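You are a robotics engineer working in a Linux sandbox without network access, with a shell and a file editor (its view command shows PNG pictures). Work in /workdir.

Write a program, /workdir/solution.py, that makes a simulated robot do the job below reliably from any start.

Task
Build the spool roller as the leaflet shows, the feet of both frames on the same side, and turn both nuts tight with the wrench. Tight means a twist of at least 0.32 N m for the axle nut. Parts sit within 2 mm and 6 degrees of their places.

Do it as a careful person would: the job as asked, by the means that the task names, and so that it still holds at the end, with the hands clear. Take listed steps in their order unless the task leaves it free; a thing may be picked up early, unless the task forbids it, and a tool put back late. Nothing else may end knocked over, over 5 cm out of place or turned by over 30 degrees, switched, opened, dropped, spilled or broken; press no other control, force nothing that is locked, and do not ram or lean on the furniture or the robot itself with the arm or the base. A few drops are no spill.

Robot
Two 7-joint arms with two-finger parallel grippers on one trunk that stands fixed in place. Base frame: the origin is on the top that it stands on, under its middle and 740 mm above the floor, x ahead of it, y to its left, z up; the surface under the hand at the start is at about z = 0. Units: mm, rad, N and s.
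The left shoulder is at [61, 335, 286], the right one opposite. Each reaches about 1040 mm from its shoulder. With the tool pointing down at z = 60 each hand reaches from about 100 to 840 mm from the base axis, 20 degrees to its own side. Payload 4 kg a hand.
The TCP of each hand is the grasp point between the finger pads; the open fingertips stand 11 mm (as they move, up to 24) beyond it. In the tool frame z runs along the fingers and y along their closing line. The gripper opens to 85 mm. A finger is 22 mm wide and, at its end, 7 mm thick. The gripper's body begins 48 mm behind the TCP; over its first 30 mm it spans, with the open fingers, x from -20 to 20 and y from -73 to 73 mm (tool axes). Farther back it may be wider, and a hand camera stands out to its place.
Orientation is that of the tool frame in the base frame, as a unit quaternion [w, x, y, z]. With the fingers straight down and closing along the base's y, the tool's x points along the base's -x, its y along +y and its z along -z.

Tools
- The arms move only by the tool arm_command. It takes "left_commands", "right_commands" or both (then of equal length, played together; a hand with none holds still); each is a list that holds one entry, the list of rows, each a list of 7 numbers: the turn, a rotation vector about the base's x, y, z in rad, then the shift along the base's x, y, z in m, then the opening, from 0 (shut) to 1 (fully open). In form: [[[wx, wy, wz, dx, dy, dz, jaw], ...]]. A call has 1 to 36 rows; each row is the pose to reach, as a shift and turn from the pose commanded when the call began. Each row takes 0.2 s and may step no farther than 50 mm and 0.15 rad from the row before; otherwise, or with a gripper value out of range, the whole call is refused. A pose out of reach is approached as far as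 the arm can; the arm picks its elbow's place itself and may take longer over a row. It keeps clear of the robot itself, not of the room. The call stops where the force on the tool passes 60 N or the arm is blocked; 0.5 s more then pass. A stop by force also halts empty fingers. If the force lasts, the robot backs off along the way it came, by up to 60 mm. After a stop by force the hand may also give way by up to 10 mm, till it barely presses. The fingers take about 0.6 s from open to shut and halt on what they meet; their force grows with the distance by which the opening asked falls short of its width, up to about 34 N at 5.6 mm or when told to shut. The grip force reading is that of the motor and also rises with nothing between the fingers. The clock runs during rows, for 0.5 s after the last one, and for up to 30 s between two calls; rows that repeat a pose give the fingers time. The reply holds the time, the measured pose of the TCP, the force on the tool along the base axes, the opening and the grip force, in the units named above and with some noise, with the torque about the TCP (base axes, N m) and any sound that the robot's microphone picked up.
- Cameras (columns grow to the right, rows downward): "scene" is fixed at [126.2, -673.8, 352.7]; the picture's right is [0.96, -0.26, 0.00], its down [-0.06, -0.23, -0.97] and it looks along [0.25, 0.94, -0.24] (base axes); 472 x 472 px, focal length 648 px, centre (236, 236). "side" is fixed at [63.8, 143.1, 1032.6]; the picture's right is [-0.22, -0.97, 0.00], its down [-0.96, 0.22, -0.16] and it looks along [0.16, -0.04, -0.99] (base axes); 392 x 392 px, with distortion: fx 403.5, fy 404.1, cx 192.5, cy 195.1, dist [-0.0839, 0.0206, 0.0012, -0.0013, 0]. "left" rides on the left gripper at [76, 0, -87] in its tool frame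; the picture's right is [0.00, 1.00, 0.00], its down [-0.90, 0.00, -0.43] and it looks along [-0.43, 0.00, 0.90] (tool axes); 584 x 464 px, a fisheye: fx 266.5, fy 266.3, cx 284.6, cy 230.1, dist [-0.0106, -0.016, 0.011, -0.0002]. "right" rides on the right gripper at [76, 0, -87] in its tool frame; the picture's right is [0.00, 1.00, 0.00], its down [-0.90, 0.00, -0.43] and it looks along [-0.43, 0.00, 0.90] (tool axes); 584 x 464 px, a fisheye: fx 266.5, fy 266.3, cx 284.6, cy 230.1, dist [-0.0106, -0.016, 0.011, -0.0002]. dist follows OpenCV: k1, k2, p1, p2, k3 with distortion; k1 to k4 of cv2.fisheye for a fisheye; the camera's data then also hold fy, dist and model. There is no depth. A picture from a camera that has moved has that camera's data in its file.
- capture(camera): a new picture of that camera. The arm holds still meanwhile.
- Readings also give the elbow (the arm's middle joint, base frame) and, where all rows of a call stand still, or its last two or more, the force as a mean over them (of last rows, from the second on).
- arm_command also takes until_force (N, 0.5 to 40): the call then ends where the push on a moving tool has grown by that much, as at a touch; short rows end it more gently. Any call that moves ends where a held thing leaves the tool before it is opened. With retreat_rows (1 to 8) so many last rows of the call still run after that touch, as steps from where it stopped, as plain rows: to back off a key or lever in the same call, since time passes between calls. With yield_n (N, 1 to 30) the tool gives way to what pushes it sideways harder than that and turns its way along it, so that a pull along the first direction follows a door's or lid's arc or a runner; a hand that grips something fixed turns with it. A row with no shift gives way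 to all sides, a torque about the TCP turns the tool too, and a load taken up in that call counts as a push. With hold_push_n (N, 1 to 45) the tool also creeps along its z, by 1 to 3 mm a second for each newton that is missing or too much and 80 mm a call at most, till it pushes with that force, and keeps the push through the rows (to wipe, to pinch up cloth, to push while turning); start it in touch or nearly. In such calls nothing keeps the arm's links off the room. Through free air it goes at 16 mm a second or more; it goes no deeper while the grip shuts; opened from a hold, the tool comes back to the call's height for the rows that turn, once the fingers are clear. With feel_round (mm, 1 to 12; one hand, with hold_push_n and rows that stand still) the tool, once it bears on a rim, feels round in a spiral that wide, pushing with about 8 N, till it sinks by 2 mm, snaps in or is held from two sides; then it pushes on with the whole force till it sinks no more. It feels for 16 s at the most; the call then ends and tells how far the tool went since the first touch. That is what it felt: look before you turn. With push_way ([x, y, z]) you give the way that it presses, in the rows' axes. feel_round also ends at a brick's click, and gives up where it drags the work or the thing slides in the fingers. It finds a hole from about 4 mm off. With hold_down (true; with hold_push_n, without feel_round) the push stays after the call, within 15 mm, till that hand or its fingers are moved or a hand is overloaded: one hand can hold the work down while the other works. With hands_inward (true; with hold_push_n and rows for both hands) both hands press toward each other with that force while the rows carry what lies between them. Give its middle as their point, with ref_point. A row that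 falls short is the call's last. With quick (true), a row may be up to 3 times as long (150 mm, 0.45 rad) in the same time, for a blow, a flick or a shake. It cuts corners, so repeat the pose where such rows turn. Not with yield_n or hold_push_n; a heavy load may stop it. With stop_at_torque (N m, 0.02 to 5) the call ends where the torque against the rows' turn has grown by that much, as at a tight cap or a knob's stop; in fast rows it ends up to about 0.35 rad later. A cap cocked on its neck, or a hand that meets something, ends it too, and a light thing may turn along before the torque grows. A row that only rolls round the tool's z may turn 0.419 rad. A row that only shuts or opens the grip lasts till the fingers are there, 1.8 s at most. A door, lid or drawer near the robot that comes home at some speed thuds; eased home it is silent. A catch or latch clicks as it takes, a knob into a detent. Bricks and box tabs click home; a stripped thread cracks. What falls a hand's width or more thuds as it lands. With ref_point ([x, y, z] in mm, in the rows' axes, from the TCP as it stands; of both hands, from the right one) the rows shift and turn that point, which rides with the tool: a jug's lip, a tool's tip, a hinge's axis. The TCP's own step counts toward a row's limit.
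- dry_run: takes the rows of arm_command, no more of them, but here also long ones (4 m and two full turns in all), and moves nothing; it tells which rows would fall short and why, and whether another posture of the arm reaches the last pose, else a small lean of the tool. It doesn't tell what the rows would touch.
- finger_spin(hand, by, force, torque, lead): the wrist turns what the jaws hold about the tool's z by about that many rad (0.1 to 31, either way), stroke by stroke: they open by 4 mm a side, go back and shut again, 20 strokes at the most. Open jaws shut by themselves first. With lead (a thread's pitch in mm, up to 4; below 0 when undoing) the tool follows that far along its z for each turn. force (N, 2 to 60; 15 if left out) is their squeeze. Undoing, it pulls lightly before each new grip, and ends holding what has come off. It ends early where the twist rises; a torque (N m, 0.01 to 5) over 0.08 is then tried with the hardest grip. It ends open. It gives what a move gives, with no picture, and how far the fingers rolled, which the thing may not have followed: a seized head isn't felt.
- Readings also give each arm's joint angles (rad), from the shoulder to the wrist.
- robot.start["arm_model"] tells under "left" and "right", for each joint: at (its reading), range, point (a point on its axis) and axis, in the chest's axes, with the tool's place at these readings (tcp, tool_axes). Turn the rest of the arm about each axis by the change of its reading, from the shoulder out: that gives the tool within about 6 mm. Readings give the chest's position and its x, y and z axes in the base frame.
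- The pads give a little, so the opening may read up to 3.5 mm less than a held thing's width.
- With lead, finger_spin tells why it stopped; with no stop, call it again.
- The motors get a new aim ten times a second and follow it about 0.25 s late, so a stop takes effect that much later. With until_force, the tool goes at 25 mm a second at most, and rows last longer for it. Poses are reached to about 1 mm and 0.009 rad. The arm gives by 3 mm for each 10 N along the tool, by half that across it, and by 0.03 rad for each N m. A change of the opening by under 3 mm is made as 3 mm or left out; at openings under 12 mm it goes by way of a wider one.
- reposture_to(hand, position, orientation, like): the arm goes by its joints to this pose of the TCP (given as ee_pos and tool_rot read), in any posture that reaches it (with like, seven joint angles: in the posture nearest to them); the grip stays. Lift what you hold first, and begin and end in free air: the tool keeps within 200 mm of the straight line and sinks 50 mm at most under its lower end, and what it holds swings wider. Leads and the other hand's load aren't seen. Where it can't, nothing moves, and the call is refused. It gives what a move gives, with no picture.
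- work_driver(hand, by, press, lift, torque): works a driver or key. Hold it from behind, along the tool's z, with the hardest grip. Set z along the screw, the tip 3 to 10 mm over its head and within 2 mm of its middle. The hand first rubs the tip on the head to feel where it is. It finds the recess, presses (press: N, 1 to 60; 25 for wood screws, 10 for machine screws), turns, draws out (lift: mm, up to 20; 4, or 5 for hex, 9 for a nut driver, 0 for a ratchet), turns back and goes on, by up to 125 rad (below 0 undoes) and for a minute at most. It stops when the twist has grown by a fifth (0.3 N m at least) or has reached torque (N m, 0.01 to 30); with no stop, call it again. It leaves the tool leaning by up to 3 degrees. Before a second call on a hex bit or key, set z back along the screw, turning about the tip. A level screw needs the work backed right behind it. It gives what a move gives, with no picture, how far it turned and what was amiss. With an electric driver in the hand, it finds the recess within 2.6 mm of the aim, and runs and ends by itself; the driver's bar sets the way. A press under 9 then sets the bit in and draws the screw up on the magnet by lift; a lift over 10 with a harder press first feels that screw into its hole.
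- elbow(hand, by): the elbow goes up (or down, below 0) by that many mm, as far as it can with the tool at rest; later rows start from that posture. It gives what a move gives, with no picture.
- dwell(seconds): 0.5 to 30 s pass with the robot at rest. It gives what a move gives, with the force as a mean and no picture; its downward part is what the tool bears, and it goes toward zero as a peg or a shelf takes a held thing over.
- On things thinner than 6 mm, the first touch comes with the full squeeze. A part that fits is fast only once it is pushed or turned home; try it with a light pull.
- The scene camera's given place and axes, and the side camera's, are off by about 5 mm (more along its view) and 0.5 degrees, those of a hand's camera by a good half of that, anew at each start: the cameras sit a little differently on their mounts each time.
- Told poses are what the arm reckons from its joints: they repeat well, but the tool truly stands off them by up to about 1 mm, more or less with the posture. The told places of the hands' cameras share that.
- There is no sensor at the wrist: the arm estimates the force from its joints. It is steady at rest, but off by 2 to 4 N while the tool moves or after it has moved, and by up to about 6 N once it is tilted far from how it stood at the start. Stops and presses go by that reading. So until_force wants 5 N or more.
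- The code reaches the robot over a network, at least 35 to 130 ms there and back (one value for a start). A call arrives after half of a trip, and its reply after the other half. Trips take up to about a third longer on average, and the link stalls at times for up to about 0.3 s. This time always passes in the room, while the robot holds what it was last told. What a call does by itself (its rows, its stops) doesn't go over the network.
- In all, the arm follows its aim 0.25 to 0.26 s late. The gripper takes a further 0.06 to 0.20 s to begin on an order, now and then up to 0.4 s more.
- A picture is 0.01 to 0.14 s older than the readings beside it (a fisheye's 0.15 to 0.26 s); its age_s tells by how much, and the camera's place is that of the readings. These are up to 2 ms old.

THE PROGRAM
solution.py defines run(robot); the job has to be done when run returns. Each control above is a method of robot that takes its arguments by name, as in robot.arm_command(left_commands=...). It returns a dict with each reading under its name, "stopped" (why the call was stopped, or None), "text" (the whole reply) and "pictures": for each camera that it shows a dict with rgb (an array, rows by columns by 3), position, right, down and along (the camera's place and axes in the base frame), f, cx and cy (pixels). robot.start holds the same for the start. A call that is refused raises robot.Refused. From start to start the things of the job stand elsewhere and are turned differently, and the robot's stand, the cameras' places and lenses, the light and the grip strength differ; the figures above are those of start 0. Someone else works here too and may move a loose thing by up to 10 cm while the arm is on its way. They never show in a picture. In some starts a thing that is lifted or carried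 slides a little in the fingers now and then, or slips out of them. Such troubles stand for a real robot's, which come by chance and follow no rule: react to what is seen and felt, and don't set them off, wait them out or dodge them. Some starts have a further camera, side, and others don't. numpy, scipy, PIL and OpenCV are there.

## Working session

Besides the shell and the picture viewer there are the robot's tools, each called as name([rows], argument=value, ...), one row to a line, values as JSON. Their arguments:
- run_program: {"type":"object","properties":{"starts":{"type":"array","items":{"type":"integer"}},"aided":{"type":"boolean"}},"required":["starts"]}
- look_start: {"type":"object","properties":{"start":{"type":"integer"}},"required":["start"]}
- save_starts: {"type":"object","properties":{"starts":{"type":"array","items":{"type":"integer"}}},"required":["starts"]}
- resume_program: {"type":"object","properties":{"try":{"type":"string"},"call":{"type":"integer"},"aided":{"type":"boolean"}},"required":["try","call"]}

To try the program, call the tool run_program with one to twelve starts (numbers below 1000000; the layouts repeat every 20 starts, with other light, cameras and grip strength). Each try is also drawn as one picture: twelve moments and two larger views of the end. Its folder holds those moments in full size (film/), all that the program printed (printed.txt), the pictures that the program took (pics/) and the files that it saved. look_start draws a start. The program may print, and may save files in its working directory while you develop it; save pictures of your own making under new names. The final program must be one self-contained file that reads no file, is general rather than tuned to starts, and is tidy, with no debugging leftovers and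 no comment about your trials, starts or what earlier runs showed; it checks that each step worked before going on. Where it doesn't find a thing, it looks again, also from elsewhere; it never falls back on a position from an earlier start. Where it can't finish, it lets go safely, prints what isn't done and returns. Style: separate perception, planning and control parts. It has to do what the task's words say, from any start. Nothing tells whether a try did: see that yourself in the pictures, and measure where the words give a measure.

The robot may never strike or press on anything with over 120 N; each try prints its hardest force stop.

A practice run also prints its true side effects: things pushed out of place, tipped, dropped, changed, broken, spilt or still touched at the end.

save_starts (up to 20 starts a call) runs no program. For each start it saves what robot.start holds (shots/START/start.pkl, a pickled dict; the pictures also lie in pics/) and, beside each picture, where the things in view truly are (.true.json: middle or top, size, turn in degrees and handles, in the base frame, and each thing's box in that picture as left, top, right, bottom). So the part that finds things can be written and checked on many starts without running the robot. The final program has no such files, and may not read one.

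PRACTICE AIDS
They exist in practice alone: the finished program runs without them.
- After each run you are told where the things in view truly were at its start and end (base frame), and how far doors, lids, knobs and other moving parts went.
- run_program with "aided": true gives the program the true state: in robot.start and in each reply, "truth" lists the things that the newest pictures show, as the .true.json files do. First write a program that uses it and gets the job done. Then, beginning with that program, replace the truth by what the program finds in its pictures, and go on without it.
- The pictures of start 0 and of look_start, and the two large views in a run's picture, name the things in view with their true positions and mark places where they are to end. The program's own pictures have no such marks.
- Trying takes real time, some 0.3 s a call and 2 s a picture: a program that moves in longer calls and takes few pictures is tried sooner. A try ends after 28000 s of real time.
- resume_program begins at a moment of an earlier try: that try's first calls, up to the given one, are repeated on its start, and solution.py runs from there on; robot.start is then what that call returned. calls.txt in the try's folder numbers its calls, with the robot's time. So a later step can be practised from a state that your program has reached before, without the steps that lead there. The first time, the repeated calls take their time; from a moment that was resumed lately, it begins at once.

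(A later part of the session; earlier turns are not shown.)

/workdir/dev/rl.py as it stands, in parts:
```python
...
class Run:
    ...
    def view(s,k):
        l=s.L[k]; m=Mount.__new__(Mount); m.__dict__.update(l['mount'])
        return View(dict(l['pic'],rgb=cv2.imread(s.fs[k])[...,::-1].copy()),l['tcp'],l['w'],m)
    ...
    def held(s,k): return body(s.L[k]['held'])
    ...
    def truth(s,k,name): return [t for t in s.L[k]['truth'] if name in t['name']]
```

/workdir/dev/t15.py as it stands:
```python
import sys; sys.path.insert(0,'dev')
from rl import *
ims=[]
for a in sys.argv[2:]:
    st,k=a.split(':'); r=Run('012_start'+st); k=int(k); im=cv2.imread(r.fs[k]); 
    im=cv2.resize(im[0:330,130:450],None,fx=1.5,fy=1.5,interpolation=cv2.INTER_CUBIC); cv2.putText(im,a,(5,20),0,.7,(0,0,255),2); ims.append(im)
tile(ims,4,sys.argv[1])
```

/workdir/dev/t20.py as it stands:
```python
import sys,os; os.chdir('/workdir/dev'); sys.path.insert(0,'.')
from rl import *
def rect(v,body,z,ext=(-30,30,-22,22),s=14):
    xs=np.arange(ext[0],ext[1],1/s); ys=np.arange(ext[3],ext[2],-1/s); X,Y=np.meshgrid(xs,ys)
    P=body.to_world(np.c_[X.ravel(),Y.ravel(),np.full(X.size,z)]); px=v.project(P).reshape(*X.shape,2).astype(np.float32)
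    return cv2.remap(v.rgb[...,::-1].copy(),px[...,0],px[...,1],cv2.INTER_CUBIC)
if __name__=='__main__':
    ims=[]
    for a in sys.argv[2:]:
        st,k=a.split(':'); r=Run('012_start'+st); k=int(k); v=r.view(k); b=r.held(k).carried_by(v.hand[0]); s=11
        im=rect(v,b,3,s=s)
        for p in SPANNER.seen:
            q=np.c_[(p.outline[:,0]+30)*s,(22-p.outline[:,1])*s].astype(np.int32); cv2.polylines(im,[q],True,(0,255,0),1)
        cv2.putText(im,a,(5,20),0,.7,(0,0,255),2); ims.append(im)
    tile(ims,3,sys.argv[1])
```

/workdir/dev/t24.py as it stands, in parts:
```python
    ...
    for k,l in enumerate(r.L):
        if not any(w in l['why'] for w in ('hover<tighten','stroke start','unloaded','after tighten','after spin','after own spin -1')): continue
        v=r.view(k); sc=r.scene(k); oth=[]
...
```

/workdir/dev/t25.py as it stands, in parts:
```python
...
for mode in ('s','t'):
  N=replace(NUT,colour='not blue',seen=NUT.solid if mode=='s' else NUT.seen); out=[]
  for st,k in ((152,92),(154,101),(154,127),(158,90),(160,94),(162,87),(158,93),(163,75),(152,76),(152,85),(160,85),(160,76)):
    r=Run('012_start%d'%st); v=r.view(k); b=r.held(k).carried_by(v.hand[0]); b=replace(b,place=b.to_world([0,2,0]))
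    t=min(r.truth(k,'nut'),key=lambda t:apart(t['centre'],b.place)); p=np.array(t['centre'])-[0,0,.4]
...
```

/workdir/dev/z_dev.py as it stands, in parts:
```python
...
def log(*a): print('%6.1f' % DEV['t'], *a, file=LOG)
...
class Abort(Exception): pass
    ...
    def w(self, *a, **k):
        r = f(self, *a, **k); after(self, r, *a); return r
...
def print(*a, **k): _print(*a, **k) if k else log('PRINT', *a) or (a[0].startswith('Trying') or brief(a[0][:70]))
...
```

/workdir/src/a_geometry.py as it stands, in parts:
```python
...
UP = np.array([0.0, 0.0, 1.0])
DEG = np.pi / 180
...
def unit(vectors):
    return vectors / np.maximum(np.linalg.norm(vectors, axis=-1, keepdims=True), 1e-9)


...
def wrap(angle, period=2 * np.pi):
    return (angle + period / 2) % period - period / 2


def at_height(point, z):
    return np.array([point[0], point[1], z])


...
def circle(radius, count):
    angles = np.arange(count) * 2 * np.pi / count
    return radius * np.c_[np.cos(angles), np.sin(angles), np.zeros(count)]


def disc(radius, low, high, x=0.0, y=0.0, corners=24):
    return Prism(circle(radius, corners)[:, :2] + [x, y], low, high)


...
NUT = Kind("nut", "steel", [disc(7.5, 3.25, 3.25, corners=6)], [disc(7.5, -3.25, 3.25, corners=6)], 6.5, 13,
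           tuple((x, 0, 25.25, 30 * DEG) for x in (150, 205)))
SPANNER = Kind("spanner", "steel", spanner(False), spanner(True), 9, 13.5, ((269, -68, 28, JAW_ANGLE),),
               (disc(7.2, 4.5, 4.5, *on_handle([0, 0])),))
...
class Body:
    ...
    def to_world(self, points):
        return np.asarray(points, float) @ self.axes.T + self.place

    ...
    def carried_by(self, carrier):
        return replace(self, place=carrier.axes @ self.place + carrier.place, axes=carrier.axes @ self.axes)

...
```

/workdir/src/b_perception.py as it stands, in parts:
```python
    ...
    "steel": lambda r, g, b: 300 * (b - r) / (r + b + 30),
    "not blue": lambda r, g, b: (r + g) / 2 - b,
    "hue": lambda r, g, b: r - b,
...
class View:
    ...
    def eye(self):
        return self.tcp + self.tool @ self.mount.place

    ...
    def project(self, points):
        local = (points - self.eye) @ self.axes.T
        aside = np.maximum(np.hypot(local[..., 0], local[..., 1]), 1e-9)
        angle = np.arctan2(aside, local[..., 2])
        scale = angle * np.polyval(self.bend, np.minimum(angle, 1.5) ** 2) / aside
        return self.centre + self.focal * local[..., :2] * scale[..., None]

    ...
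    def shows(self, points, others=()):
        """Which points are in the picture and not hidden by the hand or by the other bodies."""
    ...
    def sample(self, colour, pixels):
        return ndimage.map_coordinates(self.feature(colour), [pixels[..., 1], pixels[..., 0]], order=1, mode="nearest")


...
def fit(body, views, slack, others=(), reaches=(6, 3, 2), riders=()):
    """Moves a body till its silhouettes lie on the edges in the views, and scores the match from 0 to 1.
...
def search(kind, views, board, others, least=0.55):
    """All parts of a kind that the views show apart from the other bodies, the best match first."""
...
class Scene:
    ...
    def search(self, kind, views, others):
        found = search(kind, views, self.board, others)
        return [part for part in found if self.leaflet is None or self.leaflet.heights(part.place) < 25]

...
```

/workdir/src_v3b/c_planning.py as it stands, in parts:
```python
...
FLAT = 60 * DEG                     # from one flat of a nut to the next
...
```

View /tmp/a.png

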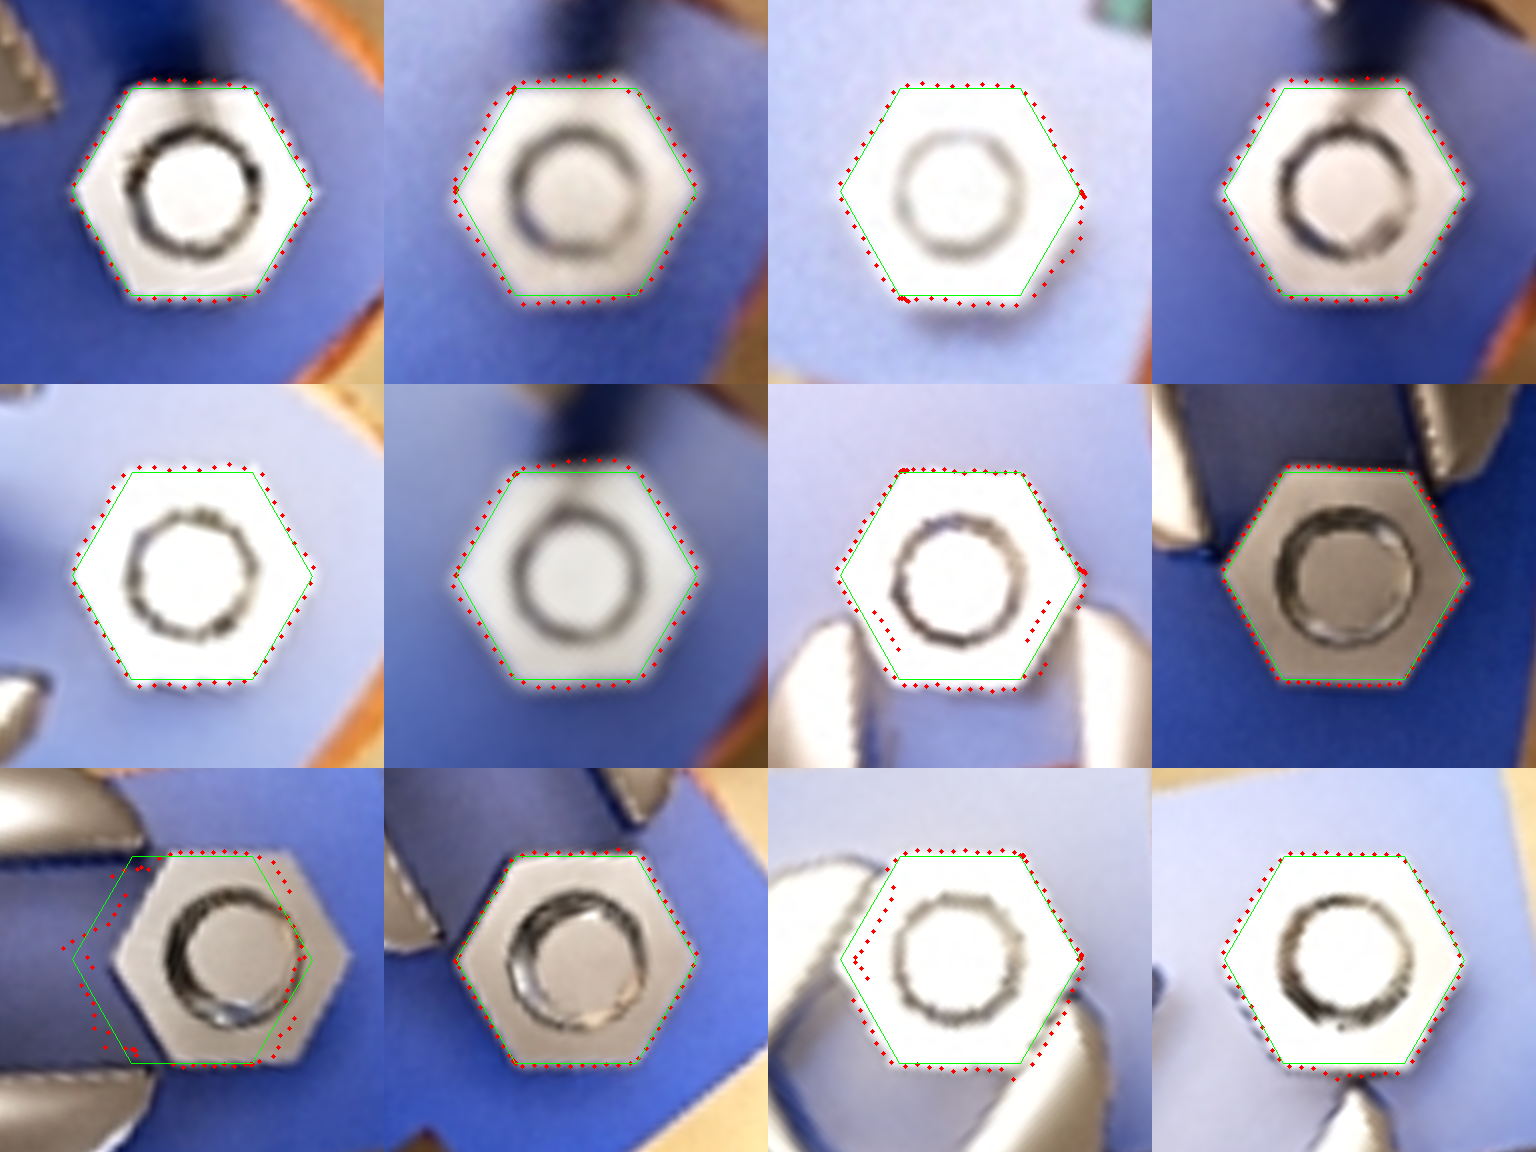

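```bash
cd /workdir && cat > dev/t26.py <<'E'
from t20 import *
N=replace(NUT,colour='not blue',seen=[disc(7.1,3.25,3.25)])
def polar(v,c,oth,col):
    ring=circle(1,72); top=c+3.25*UP
    radii=np.arange(5.6,8.9,.2)
    P=v.sample(col,v.project(top+radii[:,None,None]*ring)); fall=np.maximum(P[:-1]-P[1:],0)**2
    edge=(radii[:-1]@fall)/np.maximum(fall.sum(0),1e-6); w=np.minimum(np.sqrt(fall.sum(0))/5,1)*v.shows(top+8.5*ring,oth)
    a=np.arange(72)*5*DEG; A=np.c_[np.ones(72),*[f(k*a) for k in (1,2,6) for f in (np.cos,np.sin)]]
    x=np.linalg.lstsq(A*w[:,None],edge*w,rcond=None)[0]
    return np.arctan2(x[6],x[5])/6,np.hypot(x[5],x[6])
def grad(v,c,oth,cols):
    g=np.arange(-9,9.1,.25); X,Y=np.meshgrid(g,g); pts=c+np.dstack([X,Y,0*X+3.25]); px=v.project(pts); tot=0; n=0
    m=(abs(np.hypot(X,Y)-7.1)<1.2)&v.shows(pts.reshape(-1,3),oth).reshape(X.shape)
    for col in cols:
        gy,gx=np.gradient(v.sample(col,px)); z=(gx+1j*gy)[m]; tot+=np.sum(abs(z)**2*np.exp(6j*np.angle(z))); n+=np.sum(abs(z)**2)
    return np.angle(-tot)/6,abs(tot)/n
E=[]
for st in (152,153,154,155,158,160,162,163):
    r=Run('012_start%d'%st)
    for k,l in enumerate(r.L):
        if not any(w in l['why'] for w in ('hover<tighten','after tighten','after spin','after own spin -1','stroke start')): continue
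        v=r.view(k); oth=[]
        if r.held(k) and r.held(k).kind is SPANNER: b=r.held(k).carried_by(v.hand[0]); oth=[replace(b,place=b.to_world([0,2,0]))]
        for t in r.truth(k,'nut'):
            p=at_height(t['centre'],t['centre'][2]-.4); sl=np.degrees(np.arccos(unit(v.eye-p)[2]))
            if p[2]<100 or sl>25 or t['tilt']>2 or (oth and np.linalg.norm(oth[0].place-p)<13) or (st==163 and 80<k<159): continue
            f=fit(Body(N,p,np.eye(3)),[v],(1,1,0,0,0,0),oth,(5,3,2))
            if f.score==0: continue
            res=[polar(v,f.place,oth,'not blue'),grad(v,f.place,oth,['not blue']),grad(v,f.place,oth,['light']),grad(v,f.place,oth,['light','not blue'])]
            e=[wrap(y-(t['yaw']+30)*DEG,FLAT)/DEG for y,_ in res]; E.append(e)
            print(st,k,l['why'][:14],'slant %.0f s%.2f sh%.2f'%(sl,f.score,f.shown),(f.place-p)[:2],np.round(e,1),np.round([q for _,q in res],2))
print(np.sqrt((np.array(E)**2).mean(0)),np.median(abs(np.array(E)),0))
E
python dev/t26.py
```

```text
152 63 facts after ow slant 20 s0.71 sh1.00 [-0.14  1.18] [ 0.3 -0.6  0.1  0.1] [0.28 0.49 0.64 0.63]
152 74 hover<tighten< slant 7 s0.82 sh0.71 [-0.05  0.46] [-0.5  0.5  2.8  2.5] [0.3  0.47 0.53 0.52]
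152 92 facts after ti slant 2 s0.86 sh1.00 [0.14 0.41] [-0.8  0.4 -0.   0. ] [0.32 0.55 0.62 0.61]
152 93 hover<tighten< slant 7 s0.82 sh0.67 [0.35 0.33] [-0.   0.  -1.3 -1. ] [0.35 0.6  0.48 0.5 ]
153 66 facts after sp slant 12 s0.20 sh1.00 [ 1.04 -0.87] [-5.1 -2.8  1.5  0. ] [0.04 0.49 0.25 0.3 ]
154 73 facts after sp slant 13 s0.39 sh1.00 [-0.13 -0.04] [ 0.8 -0.5 -2.2 -2.1] [0.18 0.42 0.7  0.68]
154 79 hover<tighten< slant 9 s0.68 sh0.69 [-0.12 -0.2 ] [1.5 0.3 2.9 2.6] [0.3  0.32 0.49 0.47]
154 101 facts after ti slant 4 s0.88 sh1.00 [-0.16 -0.99] [-0.5 -0.4 -1.5 -1.3] [0.25 0.55 0.54 0.54]
154 102 hover<tighten< slant 8 s0.80 sh0.65 [-0.3  -0.87] [-0.2  3.5  2.   2.2] [0.32 0.48 0.58 0.56]
154 127 facts after ti slant 6 s0.69 sh1.00 [ 0.2  -0.45] [0.6 0.8 0.6 0.6] [0.25 0.45 0.63 0.6 ]
155 63 facts after sp slant 18 s0.83 sh1.00 [-0.4  -0.38] [ 1.  -0.3 -0.  -0. ] [0.28 0.67 0.77 0.75]
155 65 facts after sp slant 24 s0.86 sh1.00 [-0.44  0.1 ] [ 2.8 -0.3 -0.3 -0.3] [0.28 0.67 0.8  0.77]
158 76 hover<tighten< slant 8 s0.72 sh0.73 [-0.93  0.51] [-0.3 -3.2 -0.3 -1.4] [0.3  0.36 0.56 0.46]
158 90 facts after ti slant 3 s0.87 sh1.00 [-0.63  0.68] [ 0.4 -0.1 -0.2 -0.2] [0.32 0.62 0.59 0.59]
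158 91 hover<tighten< slant 9 s0.85 sh0.75 [0.68 0.45] [ 0.5 -1.2 -1.4 -1.3] [0.28 0.42 0.54 0.52]
158 129 facts after ti slant 7 s0.50 sh1.00 [0.11 0.42] [0.6 0.7 0.4 0.4] [0.27 0.37 0.5  0.48]
160 71 facts after ow slant 14 s0.27 sh1.00 [0.32 0.28] [ 2.5 -0.2 -1.2 -1.1] [0.1  0.45 0.66 0.65]
160 74 hover<tighten< slant 8 s0.77 sh0.73 [ 0.57 -0.78] [-0.2  0.  -4.3 -4. ] [0.33 0.46 0.56 0.55]
160 94 facts after ti slant 1 s0.76 sh1.00 [-0.47 -0.19] [-0.9 -0.9 -1.5 -1.3] [0.38 0.6  0.49 0.51]
160 95 hover<tighten< slant 8 s0.84 sh0.73 [-0.08  0.  ] [-0.   0.2 -2.1 -1.7] [0.33 0.59 0.68 0.65]
162 68 facts after sp slant 12 s0.49 sh1.00 [1.69 1.  ] [-0.4  2.2 -0.8 -0.7] [0.13 0.53 0.68 0.66]
162 74 hover<tighten< slant 9 s0.61 sh0.67 [ 1.36 -0.92] [ -2.2 -13.5   6.1  -1.2] [0.18 0.16 0.14 0.08]
162 87 facts after ti slant 3 s0.89 sh1.00 [ 0.97 -0.47] [0.9 1.5 1.1 1.1] [0.26 0.58 0.58 0.58]
162 88 hover<tighten< slant 8 s0.78 sh0.71 [ 1.01 -0.17] [ 1.2 -4.3  3.4  0.9] [0.27 0.55 0.25 0.28]
163 67 facts after sp slant 18 s0.27 sh1.00 [-1.14 -1.26] [-13.4   1.   -4.4  -4.2] [0.18 0.14 0.42 0.39]
163 73 hover<tighten< slant 7 s0.68 sh0.73 [ 0.76 -1.38] [-2.2 -3.4  0.  -0.3] [0.33 0.53 0.54 0.54]
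163 160 hover<tighten< slant 6 s0.75 sh0.75 [ 0.85 -1.1 ] [-0.9 -0.7  0.1  0. ] [0.31 0.54 0.54 0.54]
[2.98 3.08 2.2  1.64] [0.79 0.7  1.26 1.13]
```

```bash
cd /workdir && python dev/t15.py /tmp/a.png 153:66 154:73 160:71 163:67 162:68 158:129 162:74 154:127
```

```text
(no output)
```

View /tmp/a.png

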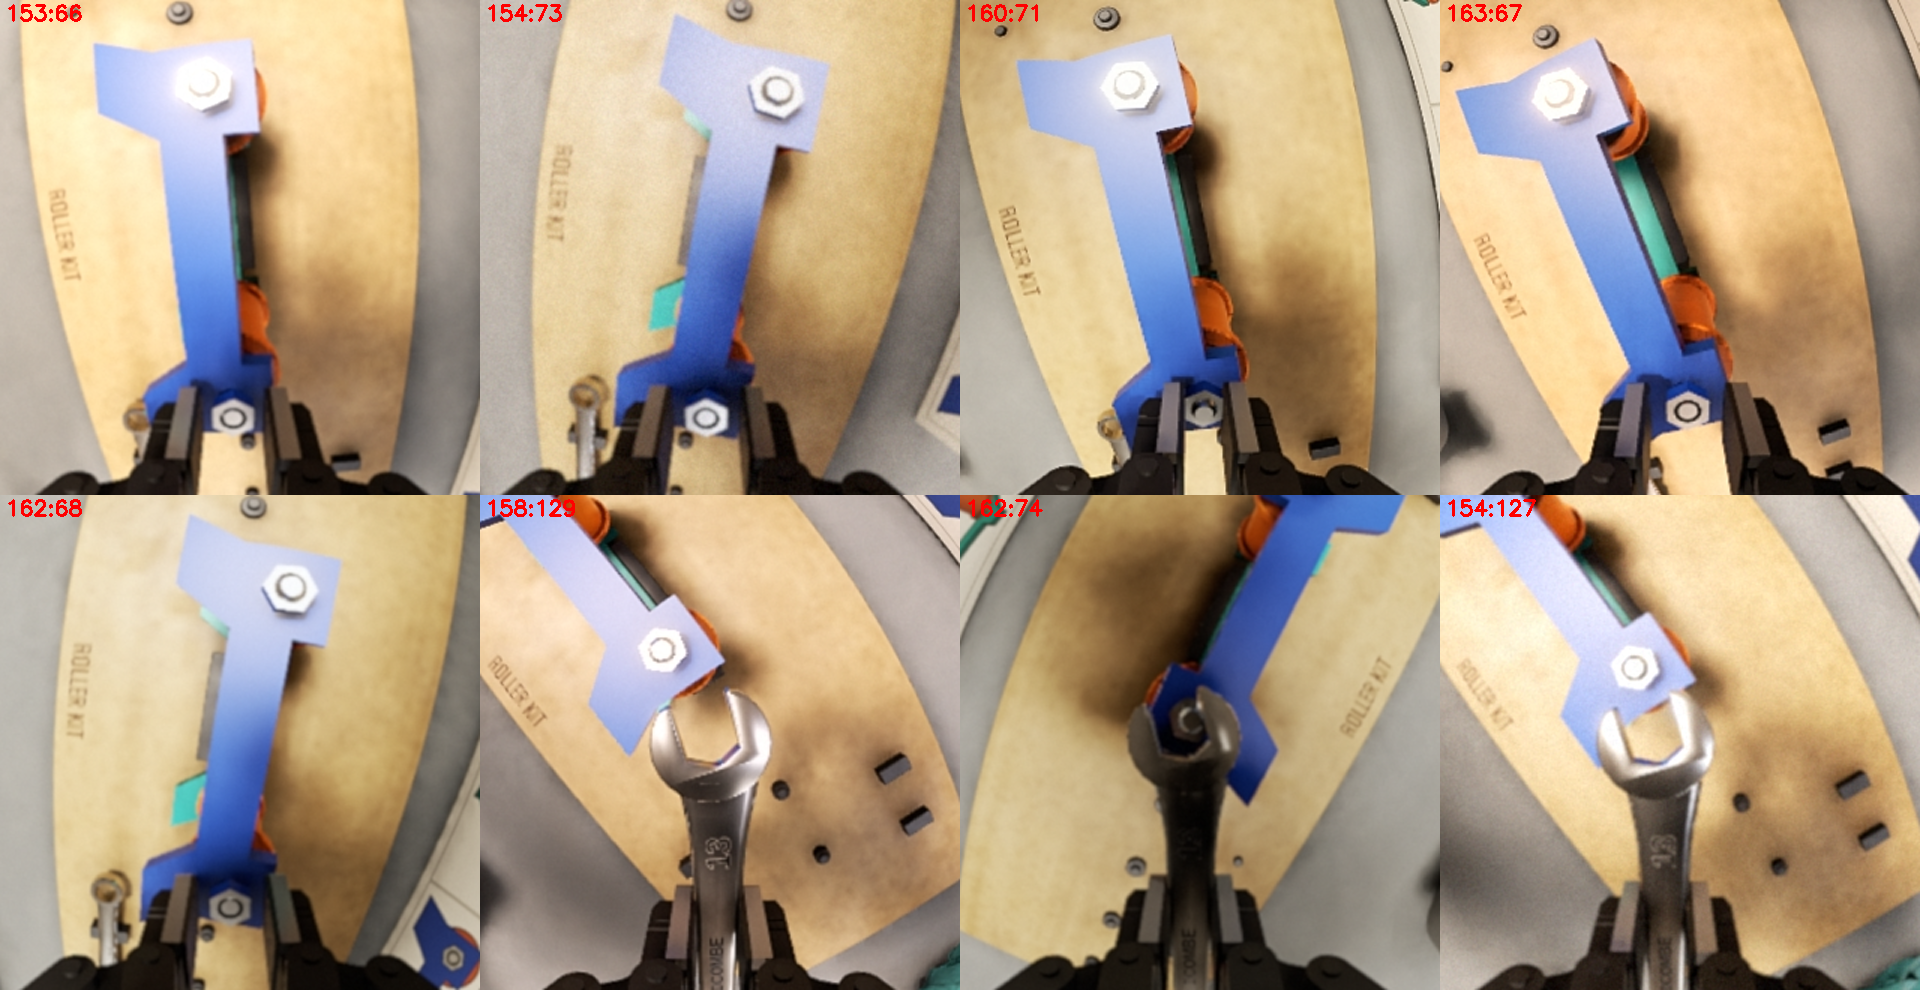

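```bash
cd /workdir && sed -i 's|"not blue": lambda r, g, b: (r + g) / 2 - b,|"not blue": lambda r, g, b: 0.75 * (r + g - b),|' src/b_perception.py && python dev/t26.py | cut -c1-110
```

```text
152 63 facts after ow slant 20 s0.84 sh1.00 [-0.19  1.17] [-0.8 -0.1  0.1  0. ] [0.32 0.64 0.64 0.64]
152 74 hover<tighten< slant 7 s0.74 sh0.67 [-0.22  0.2 ] [-1.5  2.7  2.7  2.7] [0.27 0.55 0.52 0.54]
152 92 facts after ti slant 2 s0.85 sh1.00 [0.16 0.38] [ 0.2 -0.  -0.1 -0. ] [0.33 0.65 0.62 0.64]
152 93 hover<tighten< slant 7 s0.83 sh0.67 [0.45 0.32] [-0.1 -0.1 -1.2 -0.5] [0.39 0.58 0.48 0.53]
153 66 facts after sp slant 12 s0.49 sh1.00 [0.2  0.81] [0.5 0.  0.7 0.4] [0.24 0.69 0.72 0.71]
154 73 facts after sp slant 13 s0.80 sh1.00 [-0.53  0.07] [-0.9 -2.4 -2.4 -2.4] [0.31 0.69 0.71 0.7 ]
154 79 hover<tighten< slant 9 s0.75 sh0.67 [-0.28 -0.07] [-0.6  2.8  2.9  2.8] [0.36 0.52 0.49 0.51]
154 101 facts after ti slant 4 s0.87 sh1.00 [-0.15 -1.06] [-0.8 -1.  -1.5 -1.2] [0.31 0.6  0.54 0.57]
154 102 hover<tighten< slant 8 s0.84 sh0.65 [-0.14 -0.94] [1.  2.  2.1 2. ] [0.35 0.69 0.59 0.64]
154 127 facts after ti slant 6 s0.85 sh1.00 [ 0.06 -0.42] [0.2 0.7 0.6 0.7] [0.35 0.65 0.63 0.64]
155 63 facts after sp slant 18 s0.83 sh1.00 [-0.51 -0.49] [ 0.5 -0.   0.  -0. ] [0.37 0.77 0.76 0.76]
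155 65 facts after sp slant 24 s0.85 sh1.00 [-0.49  0.08] [ 0.1 -0.3 -0.3 -0.3] [0.34 0.79 0.8  0.79]
158 76 hover<tighten< slant 8 s0.78 sh0.73 [-0.91  0.44] [-2.9 -1.2 -0.2 -0.8] [0.35 0.44 0.57 0.49]
158 90 facts after ti slant 3 s0.85 sh1.00 [-0.62  0.63] [-0.3 -0.2 -0.2 -0.2] [0.37 0.68 0.59 0.64]
158 91 hover<tighten< slant 9 s0.87 sh0.75 [0.81 0.35] [ 0.1  0.6 -1.3 -0.2] [0.3  0.61 0.55 0.58]
158 129 facts after ti slant 7 s0.87 sh1.00 [0.   0.55] [0.9 0.3 0.4 0.3] [0.36 0.51 0.5  0.51]
160 71 facts after ow slant 14 s0.80 sh1.00 [0.35 0.19] [-0.8 -0.6 -1.1 -0.9] [0.31 0.64 0.65 0.65]
160 74 hover<tighten< slant 8 s0.53 sh0.71 [ 0.9  -0.97] [ 0.5 -4.  -4.4 -4.2] [0.08 0.52 0.57 0.55]
160 94 facts after ti slant 1 s0.84 sh1.00 [-0.46 -0.23] [-0.9 -1.2 -1.5 -1.3] [0.39 0.53 0.49 0.51]
160 95 hover<tighten< slant 8 s0.80 sh0.73 [ 0.06 -0.05] [ 0.  -0.6 -2.1 -1.3] [0.37 0.65 0.68 0.66]
162 68 facts after sp slant 12 s0.81 sh1.00 [1.38 1.16] [-0.1 -0.5 -0.9 -0.7] [0.32 0.69 0.68 0.68]
162 74 hover<tighten< slant 9 s0.82 sh0.65 [ 1.29 -1.02] [-1.8 -5.7  5.   0.3] [0.26 0.07 0.15 0.09]
162 87 facts after ti slant 3 s0.88 sh1.00 [ 1.   -0.52] [1.1 1.  1.  1. ] [0.33 0.67 0.58 0.63]
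162 88 hover<tighten< slant 8 s0.60 sh0.69 [0.93 0.22] [-1.4 -1.9  3.3  0.2] [0.27 0.36 0.24 0.29]
163 67 facts after sp slant 18 s0.75 sh1.00 [0.87 0.53] [-1.  -1.4 -2.2 -1.9] [0.3  0.5  0.54 0.52]
163 73 hover<tighten< slant 7 s0.68 sh0.73 [ 0.44 -1.53] [-1.1 -1.2  0.2 -0.5] [0.36 0.58 0.55 0.56]
163 160 hover<tighten< slant 6 s0.73 sh0.73 [ 0.55 -1.19] [-0.2 -0.5  0.1 -0.2] [0.37 0.57 0.54 0.55]
[0.98 1.8  1.93 1.44] [0.77 0.73 1.08 0.68]
```

```bash
cd /workdir && cat > dev/t27.py <<'E'
import re,numpy as np,sys
np.set_printoptions(precision=2,suppress=True,linewidth=250)
for st in sys.argv[1:]:
    rows=[];prev=None
    for l in open(f'runs/012_start{st}/log.txt'):
        vec=[np.array(x.split(),float) for x in re.findall(r'\[([-\d. e]+)\]',l)]
        if 'stroke start' in l: piv=vec[0]; rows=[]; t0=l.split()[0]
        elif ' STEP ' in l:
            p,d,F,T=prev; rows.append([T[2],np.cross(p-piv,F)[2]/1000,float(re.search(r'lag (\S+)',l)[1])/.03])
        elif 'UNLOADED' in l:
            R=np.array(rows)
            if 'TIGHT' and (R[:,0]+R[:,2]).max()>.6:
                print(st,t0); print(' Tz ',np.round(R[:,0]*100).astype(int)); print(' rxF',np.round(R[:,1]*100).astype(int)); print(' lag',np.round(R[:,2]*100).astype(int))
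        elif len(vec)>=4 and ' F ' in l: prev=vec[:4]
E
python dev/t27.py 154 158 162 152 160
```

```text
154 1125.4
 Tz  [-1  9 38 24 35 42 38 47 60 54 65 62 57 63 89]
 rxF [ 4 12  3  3 11  7  5  8 12 11 12 17 17 14  9]
 lag [ 3 10  7 13 23  7 30  7 27 30 30 40 53 43 67]
154 1196.5
 Tz  [ 15  34  30  43  42  57  60  55  60  57  58  69 106]
 rxF [17 24 26 35 32 26 31 24 26 27 32 27 21]
 lag [13 27 27 30 43 37 37 67 53 60 60 87 97]
158 1067.1
 Tz  [-19  -6  -3   2   3  -5  -4   4  17  15   5  -4  -2   1   8   2  17  29  36  29  40]
 rxF [11 15  7 10 11  9  5 10  7  1  7  8  2 19  8  9 14 10 11 19 18]
 lag [ 0 13 17  3  3 13 10 10  7 13 10 10 20 13 13  7 20 33 43 43 37]
158 1140.0
 Tz  [ -6   0   2  -4  -6  -1   2  -5   3   5  -4  -3  -8  -7  -2 -10   0   9  10  19   7  20  24  31  45  40  50  49]
 rxF [11  9 16 12 17 15 21 11 13 18 25 21 16 18 11  4  3  2  5  9  5 12 10 12  7 13 11 14]
 lag [ -3   3  -3   0  13   3   7   3 -10  -7 -10   3  -3   3  -3  20  17  -3  17  20  17  23  27  20  47  40  53  47]
158 1174.9
 Tz  [  5  33  51  47  57  62 100  96 131 119 103]
 rxF [11 19 22 17 16 12  9 12  8 -2 -7]
 lag [ 27  57  50  60  57  63 100 113  43   7  13]
162 1107.8
 Tz  [ 5  0 11 10 -5  9 -6 13 24 27 33 25 13 18 42 48 34 77]
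 rxF [ 0  0  5 -1  4  4  7  1 -3 -6  3  3  9 12  8  9 10  7]
 lag [ 0  7  0 -3 10  7 10 23 17 33 20 23 37 43 40 50 47 47]
152 1093.0
 Tz  [-13  -8   8  17  24  30]
 rxF [ 8 20 15 14 14 20]
 lag [ 7 17 30 27 27 43]
160 1134.5
 Tz  [-2 12 10  5 10 17 40 42 47]
 rxF [13  5 20 14 24 18 13 18 15]
 lag [ 7 20 23 33 37 47 40 63 57]
```

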